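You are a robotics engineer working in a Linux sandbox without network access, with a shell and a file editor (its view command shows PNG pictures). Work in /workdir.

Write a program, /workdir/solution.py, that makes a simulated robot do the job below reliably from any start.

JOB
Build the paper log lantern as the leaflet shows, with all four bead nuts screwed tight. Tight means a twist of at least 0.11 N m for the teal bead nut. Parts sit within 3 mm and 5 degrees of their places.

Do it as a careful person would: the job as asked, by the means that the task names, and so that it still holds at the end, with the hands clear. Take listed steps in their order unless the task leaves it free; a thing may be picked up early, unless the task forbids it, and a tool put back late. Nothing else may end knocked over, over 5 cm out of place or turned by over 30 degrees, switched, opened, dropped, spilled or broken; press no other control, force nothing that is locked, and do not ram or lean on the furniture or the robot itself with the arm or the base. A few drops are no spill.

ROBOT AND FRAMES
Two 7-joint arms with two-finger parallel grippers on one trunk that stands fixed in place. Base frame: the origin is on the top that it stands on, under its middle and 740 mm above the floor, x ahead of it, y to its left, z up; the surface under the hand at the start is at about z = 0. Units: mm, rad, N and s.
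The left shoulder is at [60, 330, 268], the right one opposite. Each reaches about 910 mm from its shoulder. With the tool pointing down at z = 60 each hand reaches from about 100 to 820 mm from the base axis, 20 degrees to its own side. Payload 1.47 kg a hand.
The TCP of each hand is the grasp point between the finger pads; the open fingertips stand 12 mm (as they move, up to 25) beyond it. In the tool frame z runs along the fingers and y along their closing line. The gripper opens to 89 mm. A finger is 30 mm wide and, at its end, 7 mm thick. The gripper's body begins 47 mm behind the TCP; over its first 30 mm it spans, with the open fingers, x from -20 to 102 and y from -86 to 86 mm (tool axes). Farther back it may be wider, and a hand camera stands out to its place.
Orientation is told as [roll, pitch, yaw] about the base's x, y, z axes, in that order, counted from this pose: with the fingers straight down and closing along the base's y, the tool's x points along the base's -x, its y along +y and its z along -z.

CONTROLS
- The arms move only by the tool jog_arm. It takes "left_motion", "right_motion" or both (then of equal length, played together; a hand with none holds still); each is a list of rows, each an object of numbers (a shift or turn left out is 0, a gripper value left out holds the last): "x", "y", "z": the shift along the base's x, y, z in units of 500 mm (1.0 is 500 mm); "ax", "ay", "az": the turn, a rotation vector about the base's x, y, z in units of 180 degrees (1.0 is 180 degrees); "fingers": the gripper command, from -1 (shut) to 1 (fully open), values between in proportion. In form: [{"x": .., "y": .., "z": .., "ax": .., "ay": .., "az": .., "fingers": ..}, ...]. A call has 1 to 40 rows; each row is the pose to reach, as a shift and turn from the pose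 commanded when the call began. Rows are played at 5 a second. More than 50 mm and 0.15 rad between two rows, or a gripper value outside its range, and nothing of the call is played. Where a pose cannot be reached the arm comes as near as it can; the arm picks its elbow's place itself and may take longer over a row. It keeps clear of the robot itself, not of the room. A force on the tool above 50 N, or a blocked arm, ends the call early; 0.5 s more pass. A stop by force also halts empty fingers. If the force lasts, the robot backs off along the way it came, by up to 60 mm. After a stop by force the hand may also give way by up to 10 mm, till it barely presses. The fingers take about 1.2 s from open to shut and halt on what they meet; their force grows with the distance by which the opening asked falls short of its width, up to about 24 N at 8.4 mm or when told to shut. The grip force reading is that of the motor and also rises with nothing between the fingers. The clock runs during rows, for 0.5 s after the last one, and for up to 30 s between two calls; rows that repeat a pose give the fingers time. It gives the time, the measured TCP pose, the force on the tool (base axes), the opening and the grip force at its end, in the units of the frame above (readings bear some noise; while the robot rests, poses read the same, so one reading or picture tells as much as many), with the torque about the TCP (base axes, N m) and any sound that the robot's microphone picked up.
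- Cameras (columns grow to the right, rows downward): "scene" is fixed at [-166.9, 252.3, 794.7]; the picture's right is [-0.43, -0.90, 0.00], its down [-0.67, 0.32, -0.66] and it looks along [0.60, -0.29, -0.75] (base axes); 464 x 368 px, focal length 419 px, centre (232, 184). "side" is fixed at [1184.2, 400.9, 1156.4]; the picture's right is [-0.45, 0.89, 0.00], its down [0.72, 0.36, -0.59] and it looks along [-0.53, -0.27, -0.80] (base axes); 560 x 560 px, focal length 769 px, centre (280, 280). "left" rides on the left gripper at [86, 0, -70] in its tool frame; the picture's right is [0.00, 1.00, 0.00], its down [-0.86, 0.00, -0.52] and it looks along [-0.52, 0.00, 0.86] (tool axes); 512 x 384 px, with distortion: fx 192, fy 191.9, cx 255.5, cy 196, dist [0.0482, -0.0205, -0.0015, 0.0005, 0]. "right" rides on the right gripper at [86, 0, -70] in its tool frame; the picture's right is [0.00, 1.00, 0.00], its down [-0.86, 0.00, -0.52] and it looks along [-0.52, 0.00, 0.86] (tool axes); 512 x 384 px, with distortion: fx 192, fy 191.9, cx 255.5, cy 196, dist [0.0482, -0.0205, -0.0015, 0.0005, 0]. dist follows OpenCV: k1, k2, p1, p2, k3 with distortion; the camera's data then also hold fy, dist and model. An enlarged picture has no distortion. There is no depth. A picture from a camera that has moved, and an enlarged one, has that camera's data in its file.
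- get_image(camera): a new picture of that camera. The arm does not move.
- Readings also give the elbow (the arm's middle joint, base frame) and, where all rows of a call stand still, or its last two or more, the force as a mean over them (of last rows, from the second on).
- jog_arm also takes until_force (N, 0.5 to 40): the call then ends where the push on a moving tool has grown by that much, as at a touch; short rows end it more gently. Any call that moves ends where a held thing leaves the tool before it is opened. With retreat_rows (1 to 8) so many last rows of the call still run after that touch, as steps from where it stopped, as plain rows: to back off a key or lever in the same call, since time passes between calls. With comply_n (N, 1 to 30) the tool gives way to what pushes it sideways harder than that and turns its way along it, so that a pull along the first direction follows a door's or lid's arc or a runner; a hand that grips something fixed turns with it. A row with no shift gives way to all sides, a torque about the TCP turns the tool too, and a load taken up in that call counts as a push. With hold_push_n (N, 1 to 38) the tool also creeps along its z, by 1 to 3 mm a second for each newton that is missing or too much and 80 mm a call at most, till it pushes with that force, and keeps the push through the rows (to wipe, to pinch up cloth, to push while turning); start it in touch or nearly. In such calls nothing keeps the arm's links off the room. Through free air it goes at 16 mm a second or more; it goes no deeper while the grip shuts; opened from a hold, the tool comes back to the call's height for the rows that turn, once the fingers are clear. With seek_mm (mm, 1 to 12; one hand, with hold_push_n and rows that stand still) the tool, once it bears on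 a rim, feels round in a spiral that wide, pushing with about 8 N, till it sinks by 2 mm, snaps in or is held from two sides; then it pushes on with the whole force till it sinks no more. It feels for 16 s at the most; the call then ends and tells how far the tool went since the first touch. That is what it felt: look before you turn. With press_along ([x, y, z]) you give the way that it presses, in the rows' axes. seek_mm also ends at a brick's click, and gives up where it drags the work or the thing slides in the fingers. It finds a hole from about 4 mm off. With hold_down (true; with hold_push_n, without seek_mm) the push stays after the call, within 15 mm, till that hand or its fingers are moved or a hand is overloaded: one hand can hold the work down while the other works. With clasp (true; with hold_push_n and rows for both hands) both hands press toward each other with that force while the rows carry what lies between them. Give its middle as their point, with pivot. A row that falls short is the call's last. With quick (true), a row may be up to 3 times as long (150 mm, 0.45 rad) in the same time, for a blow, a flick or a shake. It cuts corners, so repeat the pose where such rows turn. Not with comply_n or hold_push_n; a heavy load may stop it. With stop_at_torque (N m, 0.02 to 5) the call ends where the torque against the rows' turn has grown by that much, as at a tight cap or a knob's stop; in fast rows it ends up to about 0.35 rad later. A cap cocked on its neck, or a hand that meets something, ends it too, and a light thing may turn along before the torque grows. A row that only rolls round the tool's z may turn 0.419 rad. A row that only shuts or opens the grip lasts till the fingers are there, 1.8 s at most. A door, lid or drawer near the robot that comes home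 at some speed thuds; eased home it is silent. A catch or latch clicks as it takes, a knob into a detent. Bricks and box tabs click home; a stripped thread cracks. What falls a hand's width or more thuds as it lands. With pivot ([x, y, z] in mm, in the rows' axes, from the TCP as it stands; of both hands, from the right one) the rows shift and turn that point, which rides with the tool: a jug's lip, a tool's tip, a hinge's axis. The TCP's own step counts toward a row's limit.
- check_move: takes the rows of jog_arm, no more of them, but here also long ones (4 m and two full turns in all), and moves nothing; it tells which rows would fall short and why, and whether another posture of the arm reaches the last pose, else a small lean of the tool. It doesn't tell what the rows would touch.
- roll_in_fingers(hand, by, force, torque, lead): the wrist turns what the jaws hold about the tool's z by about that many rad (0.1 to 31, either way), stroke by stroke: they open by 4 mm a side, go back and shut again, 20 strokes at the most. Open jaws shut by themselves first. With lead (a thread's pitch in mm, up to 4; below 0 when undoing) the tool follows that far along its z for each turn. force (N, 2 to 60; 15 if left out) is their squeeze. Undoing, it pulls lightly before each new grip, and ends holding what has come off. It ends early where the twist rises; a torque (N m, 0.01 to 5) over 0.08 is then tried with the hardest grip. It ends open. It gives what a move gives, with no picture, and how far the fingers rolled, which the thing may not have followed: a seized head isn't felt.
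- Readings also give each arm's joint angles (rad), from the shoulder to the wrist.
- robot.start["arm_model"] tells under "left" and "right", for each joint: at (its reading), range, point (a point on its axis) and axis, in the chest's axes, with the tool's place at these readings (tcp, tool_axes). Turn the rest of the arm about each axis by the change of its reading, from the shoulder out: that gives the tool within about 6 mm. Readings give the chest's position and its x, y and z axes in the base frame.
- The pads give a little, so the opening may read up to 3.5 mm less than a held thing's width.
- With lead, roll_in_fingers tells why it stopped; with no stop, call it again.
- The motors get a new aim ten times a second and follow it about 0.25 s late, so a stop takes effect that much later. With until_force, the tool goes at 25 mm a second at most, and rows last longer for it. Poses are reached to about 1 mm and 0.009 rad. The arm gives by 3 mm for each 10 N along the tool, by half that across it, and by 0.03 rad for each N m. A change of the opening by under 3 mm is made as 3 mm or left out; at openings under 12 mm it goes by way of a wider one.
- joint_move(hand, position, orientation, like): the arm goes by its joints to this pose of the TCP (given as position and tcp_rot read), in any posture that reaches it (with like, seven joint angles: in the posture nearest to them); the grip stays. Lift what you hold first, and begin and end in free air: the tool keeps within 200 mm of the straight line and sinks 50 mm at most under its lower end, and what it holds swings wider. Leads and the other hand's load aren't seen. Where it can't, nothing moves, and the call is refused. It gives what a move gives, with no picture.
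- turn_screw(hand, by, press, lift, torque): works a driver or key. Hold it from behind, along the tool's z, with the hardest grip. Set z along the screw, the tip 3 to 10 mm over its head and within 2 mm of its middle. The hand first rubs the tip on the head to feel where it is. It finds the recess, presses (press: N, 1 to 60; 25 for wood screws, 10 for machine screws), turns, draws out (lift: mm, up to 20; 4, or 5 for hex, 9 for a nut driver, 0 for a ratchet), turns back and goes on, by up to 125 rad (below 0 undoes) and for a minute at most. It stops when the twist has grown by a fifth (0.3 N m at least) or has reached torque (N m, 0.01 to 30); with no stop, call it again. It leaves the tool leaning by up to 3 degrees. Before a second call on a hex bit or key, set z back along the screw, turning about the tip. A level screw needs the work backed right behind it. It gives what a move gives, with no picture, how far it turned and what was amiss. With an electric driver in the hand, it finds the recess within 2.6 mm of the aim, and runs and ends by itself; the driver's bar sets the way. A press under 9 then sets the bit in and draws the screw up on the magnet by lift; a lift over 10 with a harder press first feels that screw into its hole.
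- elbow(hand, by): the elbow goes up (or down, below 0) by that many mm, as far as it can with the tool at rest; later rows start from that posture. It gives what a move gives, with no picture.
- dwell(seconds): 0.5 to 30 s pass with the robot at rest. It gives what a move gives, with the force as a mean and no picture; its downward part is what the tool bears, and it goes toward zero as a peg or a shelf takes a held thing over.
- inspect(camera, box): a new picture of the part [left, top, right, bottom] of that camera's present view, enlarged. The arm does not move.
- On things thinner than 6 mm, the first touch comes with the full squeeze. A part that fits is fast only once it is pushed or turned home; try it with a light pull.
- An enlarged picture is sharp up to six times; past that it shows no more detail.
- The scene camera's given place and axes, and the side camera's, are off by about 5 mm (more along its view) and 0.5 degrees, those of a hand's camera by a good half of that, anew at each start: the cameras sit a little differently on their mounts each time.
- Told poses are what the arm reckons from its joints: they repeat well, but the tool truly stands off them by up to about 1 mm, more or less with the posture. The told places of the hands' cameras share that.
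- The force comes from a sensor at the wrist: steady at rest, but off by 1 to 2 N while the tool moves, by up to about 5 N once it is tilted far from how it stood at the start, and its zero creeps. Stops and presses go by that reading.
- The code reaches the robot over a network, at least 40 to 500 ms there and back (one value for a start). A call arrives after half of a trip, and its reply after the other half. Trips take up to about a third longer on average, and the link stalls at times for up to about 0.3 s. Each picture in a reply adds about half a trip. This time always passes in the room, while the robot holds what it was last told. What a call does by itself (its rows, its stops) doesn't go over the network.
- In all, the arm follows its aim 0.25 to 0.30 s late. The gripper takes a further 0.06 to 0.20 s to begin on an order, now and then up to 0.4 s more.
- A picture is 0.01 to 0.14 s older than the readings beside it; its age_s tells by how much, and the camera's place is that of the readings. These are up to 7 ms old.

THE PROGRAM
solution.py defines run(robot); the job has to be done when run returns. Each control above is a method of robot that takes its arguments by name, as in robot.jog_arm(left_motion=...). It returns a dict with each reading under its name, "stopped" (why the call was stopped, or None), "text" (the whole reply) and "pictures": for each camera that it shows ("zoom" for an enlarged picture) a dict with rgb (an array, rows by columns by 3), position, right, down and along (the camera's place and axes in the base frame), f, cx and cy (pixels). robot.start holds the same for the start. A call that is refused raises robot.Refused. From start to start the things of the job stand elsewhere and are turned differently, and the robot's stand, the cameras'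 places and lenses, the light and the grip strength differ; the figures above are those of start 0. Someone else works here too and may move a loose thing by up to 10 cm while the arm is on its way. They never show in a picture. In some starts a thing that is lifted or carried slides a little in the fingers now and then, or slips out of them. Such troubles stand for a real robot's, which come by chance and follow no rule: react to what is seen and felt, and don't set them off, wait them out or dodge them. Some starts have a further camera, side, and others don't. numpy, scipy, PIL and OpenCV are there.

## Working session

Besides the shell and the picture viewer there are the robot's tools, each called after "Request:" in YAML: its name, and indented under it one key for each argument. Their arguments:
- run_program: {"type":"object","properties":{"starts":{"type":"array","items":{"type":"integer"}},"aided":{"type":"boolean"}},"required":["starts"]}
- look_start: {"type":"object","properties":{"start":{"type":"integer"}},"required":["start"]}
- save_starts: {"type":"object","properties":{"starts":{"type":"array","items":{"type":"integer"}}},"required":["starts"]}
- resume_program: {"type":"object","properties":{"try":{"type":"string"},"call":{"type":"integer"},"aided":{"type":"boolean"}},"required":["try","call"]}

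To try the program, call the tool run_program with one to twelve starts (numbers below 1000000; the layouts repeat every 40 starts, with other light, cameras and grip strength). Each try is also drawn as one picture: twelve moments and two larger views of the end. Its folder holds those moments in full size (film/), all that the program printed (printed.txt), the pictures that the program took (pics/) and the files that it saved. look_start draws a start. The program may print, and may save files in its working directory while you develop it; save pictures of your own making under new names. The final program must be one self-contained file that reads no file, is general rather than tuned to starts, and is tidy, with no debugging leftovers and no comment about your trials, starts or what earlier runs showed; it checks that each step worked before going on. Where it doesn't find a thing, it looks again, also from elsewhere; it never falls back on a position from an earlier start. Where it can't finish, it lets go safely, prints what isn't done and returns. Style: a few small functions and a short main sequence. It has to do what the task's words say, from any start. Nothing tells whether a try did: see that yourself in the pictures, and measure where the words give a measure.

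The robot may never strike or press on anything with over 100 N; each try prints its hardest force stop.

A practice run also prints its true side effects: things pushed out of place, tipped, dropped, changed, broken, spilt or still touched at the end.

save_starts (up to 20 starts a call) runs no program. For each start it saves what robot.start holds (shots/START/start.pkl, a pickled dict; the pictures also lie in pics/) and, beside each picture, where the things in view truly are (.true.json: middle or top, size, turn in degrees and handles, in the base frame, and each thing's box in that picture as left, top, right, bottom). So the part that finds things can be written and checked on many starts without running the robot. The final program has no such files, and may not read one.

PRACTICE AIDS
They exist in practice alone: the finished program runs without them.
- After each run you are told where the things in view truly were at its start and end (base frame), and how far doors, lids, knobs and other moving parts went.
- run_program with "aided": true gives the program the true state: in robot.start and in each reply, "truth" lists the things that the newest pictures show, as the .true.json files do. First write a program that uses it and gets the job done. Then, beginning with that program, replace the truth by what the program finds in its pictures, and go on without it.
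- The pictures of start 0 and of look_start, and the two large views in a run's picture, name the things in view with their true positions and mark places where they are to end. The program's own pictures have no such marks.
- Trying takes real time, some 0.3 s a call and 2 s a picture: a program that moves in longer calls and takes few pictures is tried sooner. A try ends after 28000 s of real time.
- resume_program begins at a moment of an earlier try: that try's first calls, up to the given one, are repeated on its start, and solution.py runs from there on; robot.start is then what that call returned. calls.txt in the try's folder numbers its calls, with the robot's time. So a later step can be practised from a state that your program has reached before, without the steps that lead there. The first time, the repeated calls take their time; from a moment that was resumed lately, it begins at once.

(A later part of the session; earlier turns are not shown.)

```bash
cd /workdir && n=$(grep -n "base is not where it was seen" runs/027_start73/trace.txt | head -1 | cut -d: -f1); sed -n "$((n-62)),$((n+12))p" runs/027_start73/trace.txt | cut -c1-260
```

```text
   twists 0.0 8.7 [0.09, 0.1, 0.11, 0.18, 0.19]
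  [921.5] l jog_arm 2 rows to [0. 0. 0.] f=None  ->  p=[382.6, 514.0, 113.3] r=[-0.005, -0.006, -0.862] F=[0.8, 0.4, -0.3] M=[-0.04, 0.12, -0.01] w=33.6/0.0 
  [923.8] l jog_arm 8 rows to [ 0.   0.  76.7] f=None  ->  p=[381.8, 515.7, 186.2] r=[-0.005, -0.005, -0.871] F=[1.0, 0.0, -0.5] M=[0.02, 0.15, -0.01] w=33.6/0.1 
  #77 locate base share=0.66 at [446.4 531.1   0. ] yaw=148.5 moved [3.94 5.33 0.  ] [ 0.   0.  -2.2]
  #78 locate base share=0.65 at [446.1 531.3   0. ] yaw=148.5 moved [4.23 5.32 0.  ] [-0.   0.  -2.1]
  #79 locate base share=0.66 at [446.1 531.3   0. ] yaw=148.5 moved [3.1  6.05 0.  ] [-0.   0.   9.3]
  #80 locate base share=0.38 at [447. 530.  -0.] yaw=151.7 moved [ 4.01  5.36 -0.  ] [ -0.    0.  -10.4]
  #81 locate base share=0.65 at [446.1 531.3   0. ] yaw=148.5 moved [4.24 5.32 0.  ] [-0.   0.  -2.1]
  #82 locate nut share=0.89 at [381.7 515.4  84. ] yaw=148.4 moved [-0.19  0.27  0.  ] [-0. -0.  0.]
   CONFIRM nut 0 0.89 0.3
FETCH nut left [395.34540757  23.03954789] 0.0 1
  [931.0] l jog_arm 2 rows to [0. 0. 0.] f=None  ->  p=[381.7, 515.7, 185.9] r=[-0.005, -0.005, -0.871] F=[1.0, -0.1, -0.4] M=[0.03, 0.15, -0.01] w=33.6/0.0 
  [933.7] l joint_move   ->  p=[471.0, 286.4, 185.5] r=[0.004, 0.002, -1.48] F=[0.9, 0.5, 0.0] M=[-0.07, 0.13, 0.0] w=33.6/0.0 
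  [935.2] l joint_move   ->  p=[395.4, 22.8, 177.5] r=[0.004, 0.003, -2.1] F=[0.8, -0.2, 0.0] M=[0.03, 0.13, -0.01] w=33.6/0.1 
  [938.7] l joint_move   ->  p=[395.3, 22.7, 177.4] r=[-0.002, 0.0, -2.091] F=[0.7, 0.2, 0.1] M=[-0.02, 0.1, 0.0] w=33.6/0.1 
  [941.4] l joint_move   ->  p=[395.4, 22.9, 177.4] r=[-0.002, 0.0, -2.091] F=[0.8, 0.3, -0.1] M=[-0.04, 0.12, 0.0] w=33.6/0.1 
  [944.1] l joint_move   ->  p=[395.4, 22.9, 177.4] r=[-0.002, 0.0, -2.091] F=[0.7, 0.1, -0.1] M=[-0.01, 0.09, 0.0] w=33.6/0.0 
  [946.8] l jog_arm 4 rows to [  0.  -0. -80.] f=None  ->  p=[395.1, 22.7, 97.6] r=[-0.002, 0.0, -2.093] F=[1.2, 0.3, -0.1] M=[-0.03, 0.17, 0.0] w=33.6/0.1 
  #83 locate nut share=0.81 at [395.9  22.3  -0. ] yaw=-0.0 moved [ 0.57 -0.78 -0.  ] [ 0.  0. -0.]
   hole 0.83442657638595
  [948.1] l jog_arm 2 rows to [  0.6  -0.8 -30. ] f=None  ->  p=[395.8, 22.3, 68.0] r=[-0.004, 0.002, -2.091] F=[0.9, 0.6, 0.1] M=[-0.08, 0.13, 0.0] w=33.6/0.0 
  [951.0] l jog_arm 11 rows to [  0.   0. -40.] f=None {'until_force': 5} ->  p=[396.2, 22.2, 28.2] r=[-0.002, 0.001, -2.093] F=[0.6, 0.4, -0.2] M=[-0.05, 0.08, 0.0] w=33.6/0.1 
  [952.5] l jog_arm 2 rows to [0. 0. 0.] f=None  ->  p=[396.1, 22.3, 28.2] r=[-0.002, 0.001, -2.093] F=[0.4, 0.2, 0.2] M=[0.0, 0.08, 0.01] w=24.8/23.6 
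  [955.4] l jog_arm 11 rows to [  0.   0. 150.] f=None  ->  p=[395.6, 22.2, 177.6] r=[-0.002, 0.0, -2.091] F=[0.9, 0.1, -0.6] M=[0.0, 0.14, -0.01] w=24.8/24.1 
  [956.7] l joint_move   ->  p=[467.6, 105.5, 180.0] r=[-0.003, -0.004, -1.965] F=[0.3, 0.4, -0.2] M=[-0.05, 0.03, 0.0] w=24.8/24.0 
  [957.9] l joint_move   ->  p=[516.9, 205.1, 182.9] r=[-0.005, -0.011, -1.852] F=[0.8, 0.1, 0.0] M=[-0.01, 0.11, 0.0] w=24.8/24.5 
  [959.7] l joint_move   ->  p=[542.6, 314.9, 185.7] r=[0.002, -0.011, -1.731] F=[0.9, -0.1, -0.1] M=[0.02, 0.12, -0.01] w=24.8/23.4 
  [961.1] l joint_move   ->  p=[540.7, 431.7, 187.9] r=[0.002, -0.007, -1.609] F=[1.1, -0.2, -0.4] M=[0.05, 0.17, 0.0] w=24.8/24.7 
  [962.1] l joint_move   ->  p=[510.9, 546.0, 189.5] r=[0.0, -0.002, -1.489] F=[1.3, 0.3, -0.1] M=[-0.02, 0.18, 0.0] w=24.8/23.6 
  #84 locate base share=0.66 at [445.8 531.    0. ] yaw=148.7 moved [0.35 0.45 0.  ] [-0.  -0.   0.3]
  #85 held nut share=0.96 at [511.5 545.3 163.3] yaw=94.7 moved [-0.67 -0.52  1.99] [-0.1  0.4  0. ]
   slid 0.76 0.96 [-0.7 -0.5  2. ]
  [965.0] l jog_arm 1 rows to [-1.2  0.7 -0.5] f=None  ->  p=[509.5, 547.0, 189.1] r=[0.0, -0.002, -1.491] F=[0.7, 0.3, 0.0] M=[-0.04, 0.1, -0.01] w=24.8/23.4 
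  [966.9] l jog_arm 6 rows to [  0.    0.  -60.3] f=None  ->  p=[510.1, 546.8, 129.0] r=[0.0, -0.002, -1.493] F=[0.8, 0.4, 0.1] M=[-0.06, 0.11, 0.0] w=24.8/24.0 
  [968.0] l jog_arm 2 rows to [ 0.  0. -4.] f=None {'until_force': 6} ->  p=[510.1, 547.2, 124.9] r=[0.0, -0.002, -1.493] F=[0.8, 0.1, 0.2] M=[0.0, 0.12, 0.0] w=24.8/24.1 
  [970.5] l jog_arm 8 rows to [ 0.   0.  -9.5] f=None {'until_force': 4} -> stopped in row 8 (left hand): the force on the tool changed by as much as was asked; the commanded pose now lies on the row's line, as far along as the tool got p=[510.1, 547.4, 118.2]
   seat nut 1.99
  [971.6] l jog_arm 2 rows to [ 0.  0. -2.] f=None {'until_force': 10} ->  p=[510.1, 547.4, 118.2] r=[0.0, -0.002, -1.493] F=[-0.6, -0.6, 4.5] M=[-0.05, 0.23, -0.01] w=24.8/24.1 
   push 1.99
  [974.3] l jog_arm 10 rows to [ 0.   0.  73.8] f=None  ->  p=[510.0, 547.2, 189.9] r=[0.0, -0.002, -1.493] F=[0.6, 0.0, -0.2] M=[0.0, 0.09, -0.01] w=25.2/23.8 
  #86 locate base share=0.63 at [447.9 533.8   0. ] yaw=149.4 moved [-0.39 -3.6   0.  ] [-0.  -0.   0.7]
  #87 locate base share=0.64 at [447.9 533.8   0. ] yaw=149.4 moved [-0.4 -3.6  0. ] [-0.  -0.   0.7]
  #88 locate base share=0.57 at [448.1 533.5  -0. ] yaw=148.5 moved [ 0.04 -3.56 -0.  ] [-0.   0.  11.3]
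  #89 locate base share=0.64 at [447.9 533.8   0. ] yaw=149.4 moved [-1.1  -3.45  0.  ] [ -0.   -0.  -10.8]
  #90 locate base share=0.63 at [447.9 533.8   0. ] yaw=149.4 moved [-0.4 -3.6  0. ] [-0.  -0.   0.7]
  #91 held nut share=0.86 at [509.8 548.8 163.6] yaw=94.5 moved [ 2.31  0.61 -0.06] [-0.  0.  0.]
   slid 0.86 0.97 [ 1.1  0.7 -1.2]
  [981.7] l jog_arm 1 rows to [ 2.4  1.2 -0.1] f=None  ->  p=[511.9, 547.8, 189.8] r=[0.0, -0.002, -1.473] F=[0.6, 0.2, -0.2] M=[-0.02, 0.08, -0.01] w=25.2/24.4 
  [983.6] l jog_arm 6 rows to [  0.    0.  -60.6] f=None  ->  p=[512.5, 548.1, 129.5] r=[0.0, -0.002, -1.475] F=[1.0, 0.1, -0.2] M=[-0.01, 0.13, 0.0] w=25.2/23.9 
  [984.7] l jog_arm 2 rows to [ 0.  0. -4.] f=None {'until_force': 6} ->  p=[512.6, 548.1, 125.6] r=[0.0, -0.002, -1.475] F=[1.4, 0.0, -0.3] M=[0.0, 0.2, -0.01] w=25.2/24.4 
  [986.6] l jog_arm 8 rows to [ 0.   0.  -9.5] f=None {'until_force': 4} -> stopped in row 6 (left hand): the force on the tool changed by as much as was asked; the commanded pose now lies on the row's line, as far along as the tool got p=[512.5, 549.3, 122.3]
   seat nut 6.03
  [995.4] l jog_arm 1 rows to [0. 0. 0.] f=None {'hold_push_n': 4, 'seek_mm': 3} -> stopped in row 1 (left hand): it sank and bears again, or is held from two sides; the commanded pose is now the measured one p=[515.3, 548.6, 118.4] r=[-0.017, -0.007, -1.473] 
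   seek 2.13 [[2.8, -0.6, -4.0]]
  [996.4] l jog_arm 2 rows to [ 0.   0.  -2.1] f=None {'until_force': 10} ->  p=[515.4, 548.7, 118.4] r=[-0.019, -0.007, -1.473] F=[0.1, -1.9, 3.6] M=[-0.09, 0.12, 0.0] w=24.8/23.7 
   push 2.13
  [999.1] l jog_arm 10 rows to [ 0.   0.  73.7] f=None  ->  p=[514.4, 549.0, 190.2] r=[-0.025, -0.007, -1.473] F=[1.1, -0.4, -4.9] M=[0.16, 0.14, -0.01] w=24.4/22.8 
  #92 locate base share=0.14 at [449.9 533.3   0. ] yaw=152.8 moved [-1.97 -0.65  0.  ] [-0.  -0.   3.4]
  #93 locate base share=0.20 at [460.4 523.8  -0. ] yaw=159.6 moved [-15.8    2.12  -0.  ] [ 0.  -0.  10.2]
  #94 locate base share=0.18 at [458.2 522.4   0. ] yaw=134.7 moved [-15.22   1.54   0.  ] [-0.  -0.  -3.2]
  #95 locate base share=0.14 at [451.7 524.3  -0. ] yaw=165.6 moved [-6.67  7.63 -0.  ] [-0.   0.   4.8]
  #96 locate base share=0.27 at [468.2 513.5  -0. ] yaw=148.4 moved [-27.75   7.08  -0.  ] [-0.  0. -1.]
TROUBLE the base is not where it was seen
   TRUTH [('tern base', [508.0, 522.0, 90.0], 37.0, 34), ('tea light', [507.0, 530.0, 76.0], 60.0, 34), ('ard shade', [509.0, 524.0, 87.0], -124.0, 34), ('paper log', [475.0, 565.0, 89.0], -143.0, 34), ('paper log', [539.0, 490.0, 74.0], 37.0, 34), ('paper log
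  [1006.1] l joint_move   ->  p=[496.3, 549.3, 307.0] r=[-0.007, -0.01, -2.065] F=[0.2, 0.9, -4.8] M=[-0.02, -0.05, -0.01] w=24.4/22.7 
  [1007.7] l joint_move   ->  p=[447.3, 534.1, 420.2] r=[0.004, 0.001, -2.656] F=[0.7, 0.2, -4.8] M=[0.0, 0.04, -0.01] w=24.4/22.6 
  [1011.8] l joint_move   ->  p=[448.1, 533.5, 420.3] r=[0.0, 0.002, -0.257] F=[1.2, 0.0, -4.7] M=[0.03, 0.23, -0.01] w=24.4/22.4 
  [1018.6] l joint_move   ->  p=[448.1, 533.8, 419.8] r=[0.0, 0.0, 1.225] F=[1.1, -0.1, -4.9] M=[-0.05, 0.18, -0.01] w=23.9/22.5 
  [1020.5] l joint_move   ->  p=[361.5, 632.4, 421.2] r=[-0.002, -0.002, 2.007] F=[0.9, 0.1, -4.8] M=[-0.04, 0.08, -0.01] w=23.9/22.0 
  [1022.0] l joint_move   ->  p=[251.5, 698.4, 421.6] r=[0.0, 0.004, 2.791] F=[1.0, 0.3, -4.8] M=[-0.07, 0.07, -0.02] w=23.9/22.5 
  [1023.3] l joint_move   ->  p=[130.5, 726.9, 421.4] r=[0.004, -0.002, -2.705] F=[0.9, 0.3, -5.2] M=[-0.04, 0.08, 0.0] w=23.9/22.6 
  [1024.8] l joint_move   ->  p=[10.3, 718.6, 420.8] r=[0.002, 0.0, -1.927] F=[1.3, 0.1, -4.0] M=[0.09, 0.15, 0.0] w=23.9/22.7 
  [1026.2] l joint_move   ->  p=[-98.0, 675.9, 419.4] r=[-0.003, 0.003, -1.141] F=[1.1, 0.3, -4.8] M=[0.02, 0.18, -0.01] w=23.9/22.6 
  [1029.0] r joint_move   ->  p=[273.4, 142.7, 420.8] r=[0.0, 0.0, -1.993] F=[0.7, -0.3, -0.2] M=[0.03, 0.12, 0.02] w=27.6/0.1 
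  [1033.9] r joint_move   ->  p=[272.9, 144.1, 420.0] r=[0.0, 0.0, 1.89] F=[0.7, -0.4, -0.3] M=[0.06, 0.13, 0.03] w=27.6/0.1 
```

```bash
cd /workdir && grep -v "^  \[" runs/027_start94/trace.txt | grep -v "^  #" | cut -c1-200 | head -70; cat t6.py; cat src/40_chain.py
```

```text
leaflet 6.737550377845764
calibration left base 0.8458864426419467 [-0.39  0.39 -5.  ] [ 0.37 -0.08  0.03]
calibration right base 0.8734030197444832 [-2.45  1.92  0.68] [ 0.14 -0.05  0.07]
FETCH light right [ 322. -192.] 0.0 8
FETCH light right [183. 162.] 0.0 1
   slid 0.87 0.9 [ 0.6 -1.3 -1.1]
   seat light 0.39
   CONFIRM light 0 0.95 0.5
   grain 0.32230319797547546
FETCH shade left [105. -18.] 0.0 1
   slid 0.86 0.89 [-0.4 -0.4  0.3]
   seat shade 0.1
   CONFIRM shade 0 1.0 0.5
FETCH gold left [630. -32.] 0.0 1
   slid 0.94 0.97 [-0.6  0.1 -2. ]
   seat gold -0.3
   CONFIRM gold 0 0.97 1.7
FETCH gold left [750. 112.] 0.0 8
FETCH gold left [658. 262.] 0.0 1
TROUBLE the hand did not get to its place (stopped in row 10 (left hand): the force on the tool changed by as much as was asked; the commanded pose now lies on the row's line, as far along as the tool
   TRUTH [('paper log', [667.0, 316.0, 8.0], -119.0, 1)]
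FETCH gold left [658.30243918 262.0422549 ] 0.0 1
   slid 0.95 0.96 [ 0.1 -0.4 -2.5]
   seat gold -0.88
   CONFIRM gold 0 0.98 0.6
FETCH brown left [358.  12.] 0.0 1
   slid 0.93 0.98 [ 0.1 -0.7  0.4]
   seat brown -0.08
   CONFIRM brown 0 0.98 0.5
FETCH brown left [366. 160.] 0.0 1
   slid 0.97 0.96 [ 0.3 -0.3  0.3]
   seat brown -1.02
   CONFIRM brown 0 0.86 0.3
FETCH gold right [ 750. -101.] 0.0 8
FETCH gold right [333. 137.] 0.0 1
   slid 0.94 0.98 [ 1.3 -0.9  0.5]
   seat gold -0.36
   CONFIRM gold 0 0.86 1.1
TROUBLE no hand reaches a gold log
   TRUTH [('tern base', [519.0, 106.0, 48.0], 89.0, 0), ('tea light', [519.0, 106.0, 32.0], 113.0, 0), ('ard shade', [520.0, 105.0, 44.0], -125.0, 0), ('paper log', [472.0, 107.0, 22.0], -92.0, 0), ('
TROUBLE no hand reaches a gold log
   TRUTH [('tern base', [519.0, 106.0, 48.0], 89.0, 0), ('tea light', [519.0, 106.0, 32.0], 113.0, 0), ('ard shade', [520.0, 105.0, 44.0], -125.0, 0), ('paper log', [472.0, 107.0, 22.0], -92.0, 0), ('
TROUBLE no hand reaches a gold log
   TRUTH [('tern base', [519.0, 106.0, 48.0], 89.0, 0), ('tea light', [519.0, 106.0, 32.0], 113.0, 0), ('ard shade', [520.0, 105.0, 44.0], -125.0, 0), ('paper log', [472.0, 107.0, 22.0], -92.0, 0), ('
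TROUBLE no hand reaches a gold log
   TRUTH [('tern base', [519.0, 106.0, 48.0], 89.0, 0), ('tea light', [519.0, 106.0, 32.0], 113.0, 0), ('ard shade', [520.0, 105.0, 44.0], -125.0, 0), ('paper log', [472.0, 107.0, 22.0], -92.0, 0), ('
TROUBLE no hand reaches a gold log
   TRUTH [('tern base', [519.0, 106.0, 48.0], 89.0, 0), ('tea light', [519.0, 106.0, 32.0], 113.0, 0), ('ard shade', [520.0, 105.0, 44.0], -125.0, 0), ('paper log', [472.0, 107.0, 22.0], -92.0, 0), ('
TROUBLE no hand reaches a gold log
   TRUTH [('tern base', [519.0, 106.0, 48.0], 89.0, 0), ('tea light', [519.0, 106.0, 32.0], 113.0, 0), ('ard shade', [520.0, 105.0, 44.0], -125.0, 0), ('paper log', [472.0, 107.0, 22.0], -92.0, 0), ('
TROUBLE no hand reaches a gold log
   TRUTH [('tern base', [519.0, 106.0, 48.0], 89.0, 0), ('tea light', [519.0, 106.0, 32.0], 113.0, 0), ('ard shade', [520.0, 105.0, 44.0], -125.0, 0), ('paper log', [472.0, 107.0, 22.0], -92.0, 0), ('
TROUBLE no hand reaches a gold log
   TRUTH [('tern base', [519.0, 106.0, 48.0], 89.0, 0), ('tea light', [519.0, 106.0, 32.0], 113.0, 0), ('ard shade', [520.0, 105.0, 44.0], -125.0, 0), ('paper log', [472.0, 107.0, 22.0], -92.0, 0), ('
TROUBLE no hand reaches a gold log
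   TRUTH [('tern base', [519.0, 106.0, 48.0], 89.0, 0), ('tea light', [519.0, 106.0, 32.0], 113.0, 0), ('ard shade', [520.0, 105.0, 44.0], -125.0, 0), ('paper log', [472.0, 107.0, 22.0], -92.0, 0), ('
TROUBLE no hand reaches a gold log
   TRUTH [('tern base', [519.0, 106.0, 48.0], 89.0, 0), ('tea light', [519.0, 106.0, 32.0], 113.0, 0), ('ard shade', [520.0, 105.0, 44.0], -125.0, 0), ('paper log', [472.0, 107.0, 22.0], -92.0, 0), ('
from sim import *
import tracemalloc,time
s,th=load(14); f=Fake(s); b=f.b=Bench(f); b.leaflet=L[14]; furnish(b)
p=Part('gold',flat(400,0,0,1)); b.loose=[p]
tracemalloc.start(); t=time.time(); b.plan_grip(b.arms[0],p,TILTS); print('peak MB',tracemalloc.get_traced_memory()[1]/1e6,time.time()-t); tracemalloc.stop()
for dx in (0,5,10,20,30):
  o=[]
  for yaw in (72,79,86):
    p=Part('gold',flat(857+dx,55,0,np.radians(yaw))); b.loose=[p]
    o.append(''.join(str(int(bool(b.plan_grip(a,p,TILTS)))) for a in b.arms))
  print(dx,o)


# ---------------------------------------------------------------- the arm's kinematics

class Chain:
    """Forward and inverse kinematics of one arm, for many postures at a time."""

    def __init__(self, model, chest):
        self.limits = np.array(model["range"])
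        self.points, self.axes = np.array(model["point"]) + chest, np.array(model["axis"])
        self.axes /= np.linalg.norm(self.axes, axis=1, keepdims=True)
        tool = np.eye(4)
        tool[:3] = np.c_[Rotation.from_matrix(np.transpose(model["tool_axes"])).as_matrix(), model["tcp"] + chest]
        upright = self.links(-np.array([model["at"]]))[0]
        self.points = apply(upright, self.points[:, None])[:, 0]
        self.axes = np.einsum("jab,jb->ja", upright[:, :3, :3], self.axes)
        self.home = upright[6] @ tool
        self.shoulder = self.points[0]
        self.signs = np.sign(self.axes.sum(1))

    def links(self, q):
        """How each link is displaced from the upright arm: N x 7 poses."""
        turns = Rotation.from_rotvec((q[..., None] * self.axes).reshape(-1, 3)).as_matrix().reshape(-1, 7, 3, 3)
        T = np.tile(np.eye(4), (len(q), 7, 1, 1))
        T[..., :3, :3], T[..., :3, 3] = turns, self.points - (turns @ self.points[..., None])[..., 0]
        for j in range(1, 7):
            T[:, j] = T[:, j - 1] @ T[:, j]
        return T

    def tool(self, q):
        return self.links(q)[:, 6] @ self.home

    def solve(self, goals, q, rounds=25):
        """The postures nearest to q that reach the goals, and which of them do."""
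        for _ in range(rounds):
            links = self.links(q)
            tool = links[:, 6] @ self.home
            turn = Rotation.from_matrix(goals[:, :3, :3] @ tool[:, :3, :3].transpose(0, 2, 1)).as_rotvec()
            error = np.c_[(goals[:, :3, 3] - tool[:, :3, 3]) / 300, turn]
            axes = np.einsum("njab,jb->nja", links[..., :3, :3], self.axes)
            arms = (tool[:, None, :3, 3] - apply(links, self.points[:, None])[:, :, 0]) / 300
            J = np.concatenate([np.cross(axes, arms), axes], 2)
            step = (J @ np.linalg.solve(J.transpose(0, 2, 1) @ J + 2e-3 * np.eye(6), error[..., None]))[..., 0]
            q = q + step / np.maximum(1, np.abs(step).max(1, keepdims=True) / 0.4)
        return q, np.linalg.norm(error, axis=1) < 2e-3

    def postures(self, goals, swing):
        """Elbow-up postures for the goals, with the elbow swung sideways by swing, and which of them exist."""
        wrist = goals[:, :3, 3] - 247 * goals[:, :3, 2] - self.shoulder
        heading, reach = np.arctan2(wrist[:, 1], wrist[:, 0]), np.hypot(wrist[:, 0], wrist[:, 1]) - 76
        span = np.clip(np.hypot(reach, wrist[:, 2]), 140, 635)
        upper = np.arctan2(reach, wrist[:, 2]) - np.arccos((span ** 2 - 34600) / (595 * span)) - 0.18
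        bend = 3.54 - np.arccos((211900 - span ** 2) / 209100)
        lean = np.arctan2(goals[:, 0, 2] * np.cos(heading) + goals[:, 1, 2] * np.sin(heading), -goals[:, 2, 2])
        spin = np.arctan2(goals[:, 1, 0], goals[:, 0, 0]) - heading
        q = np.stack([heading + swing, upper, -swing + 0 * upper, bend, 0 * upper,
                      np.pi - upper - bend - lean, -spin], 1) * self.signs
        q, found = self.solve(goals, q)
        q[:, ::2] = (q[:, ::2] + np.pi) % (2 * np.pi) - np.pi
        return q, found & (self.room(q) > 0.08)

    def raised(self, first, last, reach):
        """The posture with these first and last joints that holds the tool high and upright, reach from the shoulder."""
        q = self.postures((flat(self.shoulder[0] + reach, self.shoulder[1], 420) @ DOWN)[None], 0.0)[0][0]
        return np.r_[first, q[1:6], last]

    def lifted(self, q):
        """The posture that holds the tool higher than q does, and turned the same."""
        q = self.solve(shifted(self.tool(q[None]), z=150), q[None])[0][0]
        return np.clip(np.r_[q[:3], max(q[3], 0.7), q[4:]], self.limits[:, 0] + 0.1, self.limits[:, 1] - 0.1)

    def room(self, q):
        """How far the joints are from their ends, the stretched elbow counting as one."""
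        return np.minimum(np.minimum(q - self.limits[:, 0], self.limits[:, 1] - q).min(1), q[:, 3] - 0.6)
```

View /workdir/runs/027_start94/film.png

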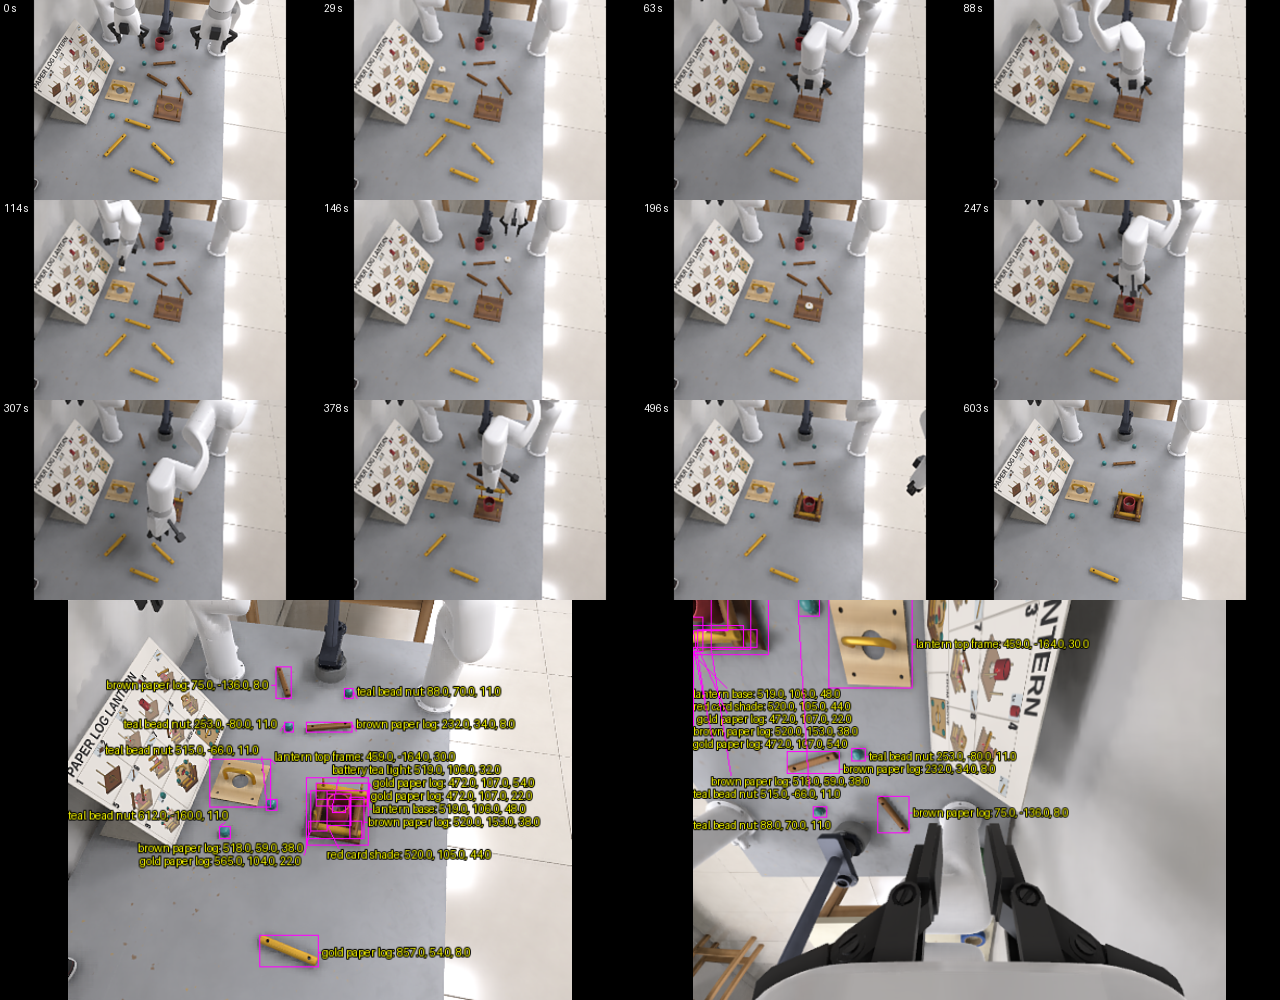

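```bash
cd /workdir && n=$(grep -n "did not get to its place (None)" runs/027_start87/trace.txt | head -1 | cut -d: -f1); sed -n "$((n-16)),$((n+22))p" runs/027_start87/trace.txt | cut -c1-250
```

```text
  [1007.6] l joint_move   ->  p=[665.7, 314.7, 212.1] r=[-0.002, -0.016, -1.614] F=[-0.5, 0.2, 0.1] M=[-0.05, -0.07, 0.03] w=24.8/25.3 
  [1008.9] l joint_move   ->  p=[695.3, 437.9, 203.2] r=[0.0, -0.008, -1.499] F=[-0.3, 0.8, 0.3] M=[-0.14, -0.04, 0.03] w=24.8/24.8 
  [1010.2] l joint_move   ->  p=[691.6, 567.8, 189.9] r=[0.002, 0.002, -1.382] F=[-0.6, 0.2, 0.3] M=[-0.05, -0.08, 0.03] w=24.8/24.6 
  #80 locate base share=0.69 at [628.8 549.1   0. ] yaw=151.7 moved [-0.25 -0.23  0.  ] [ 0.  -0.   0.3]
  #81 held nut share=0.96 at [691.7 566.4 163. ] yaw=100.8 moved [-1.42  0.19  1.33] [0.1 0.3 0. ]
   slid 0.76 0.96 [-1.4  0.2  1.3]
  [1013.0] l jog_arm 1 rows to [-0.   1.7 -0.1] f=None  ->  p=[692.0, 569.4, 190.2] r=[0.002, 0.0, -1.376] F=[-0.1, 0.5, 0.1] M=[-0.09, 0.0, 0.04] w=24.4/23.7 
  [1015.0] l jog_arm 6 rows to [  0.   0. -60.] f=None  ->  p=[691.9, 569.2, 129.8] r=[0.002, 0.0, -1.376] F=[-0.4, 0.7, -0.1] M=[-0.13, -0.05, 0.03] w=24.4/24.5 
  [1016.1] l jog_arm 2 rows to [ 0.  0. -4.] f=None {'until_force': 6} ->  p=[692.2, 569.4, 125.9] r=[0.002, 0.0, -1.376] F=[-0.3, 0.2, 0.1] M=[-0.04, -0.03, 0.04] w=24.4/24.5 
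  [1018.2] l jog_arm 8 rows to [ 0.   0.  -9.5] f=None {'until_force': 4} -> stopped in row 7 (left hand): the force on the tool changed by as much as was asked; the commanded pose now lies on the row's line, as far along as the tool got p=[692.7, 56
   seat nut 4.43
  [1036.1] l jog_arm 1 rows to [0. 0. 0.] f=None {'hold_push_n': 4, 'seek_mm': 3} ->  p=[689.3, 569.8, 117.5] r=[-0.004, -0.006, -1.37] F=[-0.6, -2.4, 5.3] M=[-0.05, -0.17, 0.02] w=24.4/24.0 {'the left tool went since the first touch': [-3.5, 0.3, -0
   seek 0.64 [[-3.5, 0.3, -0.4]]
  [1037.5] l jog_arm 3 rows to [0. 0. 0.] f=None  ->  p=[688.9, 569.5, 117.3] r=[-0.004, 0.0, -2.386] F=[-0.4, -1.8, 4.2] M=[-0.12, -0.13, 0.05] w=24.4/23.9 
  [1039.4] l jog_arm 2 rows to [0. 0. 0.] f=None  ->  p=[688.9, 569.5, 117.3] r=[-0.004, 0.002, -2.386] F=[-0.2, 0.4, 0.1] M=[-0.08, -0.01, 0.04] w=33.6/0.1 
  [1040.4] l jog_arm 1 rows to [ 0.4 -1.3 -3.4] f=None  ->  p=[687.7, 570.0, 109.1] r=[-0.005, -0.002, -2.386] F=[-0.4, 0.4, -0.2] M=[-0.08, -0.04, 0.04] w=33.6/0.0 
TROUBLE the hand did not get to its place (None)
   TRUTH [('tern base', [626.0, 548.0, 48.0], -26.0, 0), ('tea light', [626.0, 547.0, 32.0], -4.0, 0), ('ard shade', [626.0, 548.0, 44.0], -131.0, 0), ('paper log', [606.0, 506.0, 22.0], 155.0, 0), ('paper log', [646.0, 590.0, 22.0], 154.0, 0), ('pap
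  [1043.1] l jog_arm 9 rows to [ 0.4 -0.2 80.9] f=None  ->  p=[688.0, 570.0, 189.8] r=[-0.005, -0.002, -2.386] F=[-0.3, 0.2, -0.1] M=[-0.05, -0.03, 0.04] w=33.6/0.1 
  [1044.3] l jog_arm 2 rows to [0. 0. 0.] f=None  ->  p=[688.1, 570.1, 189.9] r=[-0.004, -0.002, -2.386] F=[-0.1, 0.3, 0.2] M=[-0.06, 0.0, 0.04] w=33.6/0.0 
  [1046.1] l joint_move   ->  p=[692.2, 567.8, 189.5] r=[-0.003, -0.002, -1.785] F=[-0.5, 0.5, 0.1] M=[-0.09, -0.06, 0.04] w=33.6/0.1 
  #82 locate base share=0.75 at [625.3 547.7   0. ] yaw=154.0 moved [2.35 2.8  0.  ] [-0.   0.   2.4]
  #83 locate base share=0.75 at [625.3 547.7   0. ] yaw=154.0 moved [2.35 2.8  0.  ] [-0.   0.   2.4]
  #84 locate base share=0.44 at [625.4 547.1  -0. ] yaw=150.5 moved [ 1.32  3.67 -0.  ] [-0.   0.  10.3]
  #85 locate base share=0.75 at [625.3 547.7   0. ] yaw=154.0 moved [2.86 2.29 0.  ] [-0.   0.  -9.1]
  #86 locate base share=0.75 at [625.3 547.7   0. ] yaw=154.0 moved [2.35 2.8  0.  ] [-0.   0.   2.4]
  #87 locate nut share=0.65 at [688.7 566.   84. ] yaw=154.0 moved [-1.95  2.58  0.  ] [-0.  0.  0.]
   CONFIRM nut 0 0.65 3.2
  #88 locate nut share=0.67 at [688.5 567.7  87. ] yaw=154.0 moved [-0.97  1.09  0.  ] [-0. -0.  0.]
   CONFIRM nut 3 0.67 1.5
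  #89 locate nut share=0.96 at [689.1 569.4  90. ] yaw=154.0 moved [-0.84 -0.73  0.  ] [-0.  0.  0.]
   CONFIRM nut 6 0.96 1.1
  [1053.8] l jog_arm 3 rows to [0. 0. 0.] f=None  ->  p=[692.2, 568.8, 190.2] r=[0.0, 0.0, -2.782] F=[-0.6, 1.0, 0.6] M=[-0.16, -0.06, 0.05] w=33.6/0.0 
  [1054.9] l jog_arm 2 rows to [0. 0. 0.] f=None  ->  p=[692.4, 568.1, 189.7] r=[-0.002, -0.002, -2.779] F=[-0.4, 0.4, 0.2] M=[-0.09, -0.04, 0.04] w=33.6/0.0 
  [1057.2] l jog_arm 8 rows to [ -3.3   1.3 -76.1] f=None  ->  p=[689.2, 569.5, 113.6] r=[-0.002, -0.002, -2.779] F=[-0.5, 0.4, 0.0] M=[-0.07, -0.06, 0.03] w=33.6/0.1 
  [1059.1] l jog_arm 6 rows to [0. 0. 0.] f=None  ->  p=[689.3, 569.4, 113.3] r=[-0.002, -0.002, -0.438] F=[-0.6, 0.8, 0.0] M=[-0.13, -0.08, 0.04] w=33.6/0.1 
  [1060.6] l jog_arm 2 rows to [0. 0. 0.] f=None  ->  p=[689.2, 569.5, 114.3] r=[0.0, -0.002, -0.44] F=[0.6, 1.2, 0.7] M=[-0.09, -0.06, 0.05] w=24.8/28.5 
  [1061.6] l jog_arm 1 rows to [ 0.  0. -1.] f=None  ->  p=[689.2, 569.5, 114.3] r=[-0.002, -0.002, -0.44] F=[-0.8, 0.4, 2.5] M=[-0.08, -0.06, 0.06] w=24.8/27.8 
  [1064.6] l jog_arm 12 rows to [0. 0. 0.] f=None {'stop_at_torque': 0.08} ->  p=[689.3, 569.7, 113.6] r=[-0.003, -0.002, 1.22] F=[-0.3, 1.0, 2.6] M=[-0.11, -0.02, 0.05] w=24.8/27.8 
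```

```bash
cd /workdir && n=$(grep -n "has shifted" runs/027_start82/trace.txt | head -1 | cut -d: -f1); sed -n "$((n-5)),$((n+2))p" runs/027_start82/trace.txt | cut -c1-250; echo; n=$(grep -n "has shifted" runs/027_start61/trace.txt | head -1 | cut -d: -f1); sed -n "$((n-5)),$((n+2))p" runs/027_start61/trace.txt | cut -c1-250;  echo; n=$(grep -n "base is not where" runs/027_start63/trace.txt | head -1 | cut -d: -f1); sed -n "$((n-14)),$((n+2))p" runs/027_start63/trace.txt | cut -c1-250
```

```text
  [840.1] r joint_move   ->  p=[386.2, -695.5, 190.2] r=[0.0, 0.005, 2.599] F=[-1.2, 0.1, 0.4] M=[0.01, -0.13, -0.02] w=11.6/28.1 
  [841.2] r jog_arm 2 rows to [-38.5  23.2   0. ] f=None  ->  p=[348.6, -671.8, 190.1] r=[0.0, 0.0, 2.596] F=[-0.3, -0.1, 0.7] M=[0.02, -0.04, -0.01] w=11.6/28.1 
  #71 locate base share=0.64 at [ 386.5 -695.7   -0. ] yaw=-31.2 moved [-0.29 -0.42 -0.  ] [-0.  -0.  -0.1]
  #72 held frame share=0.53 at [ 346.2 -672.1  124.8] yaw=-31.5 moved [-1.9  -1.56  0.1 ] [-0.   0.1 -0.2]
   slid 0.53 0.59 [-1.8 -1.7  0.8]
TROUBLE the top frame has shifted in the fingers
   TRUTH [('tern base', [388.0, -696.0, 48.0], -31.0, 0), ('tea light', [388.0, -697.0, 32.0], -152.0, 0), ('ard shade', [388.0, -697.0, 44.0], -147.0, 0), ('paper log', [363.0, -737.0, 22.0], -31.0, 0), ('paper log', [364.0, -736.0, 54.0], -31.0, 0)
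  [845.7] r joint_move   ->  p=[386.2, -560.5, 207.1] r=[-0.007, 0.003, 2.864] F=[-0.6, -0.3, 0.4] M=[0.06, -0.1, -0.01] w=11.6/27.9 

  [338.1] l joint_move   ->  p=[427.5, 721.1, 189.7] r=[-0.003, 0.0, -2.622] F=[0.3, -0.3, -0.1] M=[0.04, 0.06, 0.0] w=18.0/26.2 
  [339.8] l jog_arm 2 rows to [ 23.3 -40.8   0. ] f=None  ->  p=[449.9, 680.0, 189.8] r=[-0.003, 0.0, -2.622] F=[0.1, 0.0, -0.1] M=[-0.01, 0.04, 0.0] w=18.0/26.1 
  #34 locate base share=0.70 at [450.  679.8  -0. ] yaw=119.7 moved [-0.45 -0.07 -0.  ] [-0.   0.  -0.1]
  #35 held brown share=0.20 at [443.8 676.6 163.8] yaw=-151.1 moved [ 7.01 -0.02  0.  ] [-0.   0.  -0.8]
   slid 0.2 0.22 [-7.1  0.1 -2.1]
TROUBLE the brown log has shifted in the fingers
   TRUTH [('tern base', [449.0, 681.0, 48.0], -60.0, 0), ('tea light', [449.0, 680.0, 32.0], 39.0, 0), ('ard shade', [449.0, 680.0, 44.0], 138.0, 0), ('paper log', [408.0, 657.0, 22.0], -61.0, 0), ('paper log', [472.0, 640.0, 38.0], 30.0, 0), ('paper
  [342.5] l joint_move   ->  p=[501.6, 604.3, 183.5] r=[-0.003, -0.003, -2.887] F=[0.4, -0.5, -0.6] M=[0.05, 0.09, 0.01] w=18.0/26.1 

  [1109.4] l jog_arm 2 rows to [0. 0. 0.] f=None  ->  p=[243.0, -111.3, 113.9] r=[-0.003, -0.001, -2.018] F=[0.2, -1.5, 0.5] M=[0.08, -0.04, 0.03] w=24.4/27.7 
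  [1110.3] l jog_arm 1 rows to [ 0.   0.  -2.5] f=None  ->  p=[243.0, -111.2, 113.9] r=[-0.003, -0.001, -2.018] F=[0.6, -1.1, 3.7] M=[0.12, -0.02, 0.03] w=24.4/28.0 
  [1111.6] l jog_arm 3 rows to [ 0.   0.  -0.5] f=None  ->  p=[243.1, -111.3, 113.8] r=[-0.003, -0.002, -2.135] F=[0.2, -0.2, 5.5] M=[0.18, -0.04, 0.09] w=24.4/27.9 
  [1113.0] l jog_arm 3 rows to [ 0.   0.  -0.5] f=None  ->  p=[243.2, -111.4, 113.8] r=[-0.003, -0.002, -2.255] F=[0.3, -0.3, 5.6] M=[0.18, -0.03, 0.15] w=24.4/28.0 
  [1114.2] l jog_arm 3 rows to [ 0.   0.  -0.5] f=None  ->  p=[243.4, -111.7, 113.9] r=[-0.003, -0.002, -2.369] F=[-0.3, 0.7, 7.6] M=[0.19, 0.0, 0.18] w=24.4/28.3 
  [1115.5] l jog_arm 3 rows to [ 0.   0.  -0.5] f=None  ->  p=[243.5, -111.8, 113.9] r=[-0.004, -0.002, -2.487] F=[0.0, 0.7, 7.6] M=[0.17, 0.0, 0.21] w=24.4/27.8 
   twists 0.0 7.6 [0.09, 0.15, 0.18, 0.21]
  [1117.2] l jog_arm 2 rows to [0. 0. 0.] f=None  ->  p=[243.4, -111.7, 113.8] r=[-0.004, -0.002, -2.489] F=[-0.5, -0.5, 0.1] M=[0.05, -0.07, 0.01] w=33.6/0.0 
  [1119.5] l jog_arm 8 rows to [ 0.   0.  76.2] f=None  ->  p=[242.1, -111.3, 186.2] r=[-0.002, -0.002, -2.496] F=[-0.7, -0.8, 0.3] M=[0.12, -0.1, 0.01] w=33.6/0.1 
  #87 locate base share=0.19 at [227.  -43.9   0. ] yaw=58.3 moved [ 5.65 -1.49  0.  ] [-0.   0.  -0.7]
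  #88 locate base share=0.21 at [229.3 -59.8  -0. ] yaw=49.8 moved [ -6.79 -11.58  -0.  ] [ 0.  -0.  -9.2]
  #89 locate base share=0.25 at [226.5 -60.1   0. ] yaw=47.6 moved [ -6.41 -10.83   0.  ] [-0.  -0.   0.1]
  #90 locate base share=0.20 at [234.6 -35.7  -0. ] yaw=67.0 moved [15.5  -6.95 -0.  ] [ 0.   0.  -3.5]
  #91 locate base share=0.30 at [240.2 -41.4   0. ] yaw=46.7 moved [ 14.65 -11.49   0.  ] [ -0.    0.  -12.3]
TROUBLE the base is not where it was seen
   TRUTH [('tern base', [238.0, -46.0, 48.0], -131.0, 0), ('tea light', [239.0, -46.0, 32.0], -154.0, 0), ('ard shade', [239.0, -46.0, 44.0], 60.0, 0), ('paper log', [273.0, -77.0, 54.0], 48.0, 0), ('paper log', [202.0, -15.0, 54.0], -132.0, 0), ('pa
  [1129.6] l joint_move   ->  p=[222.7, -48.2, 420.5] r=[-0.001, 0.004, 1.978] F=[-0.5, -1.0, 0.1] M=[0.13, -0.07, 0.01] w=33.6/0.0 
```

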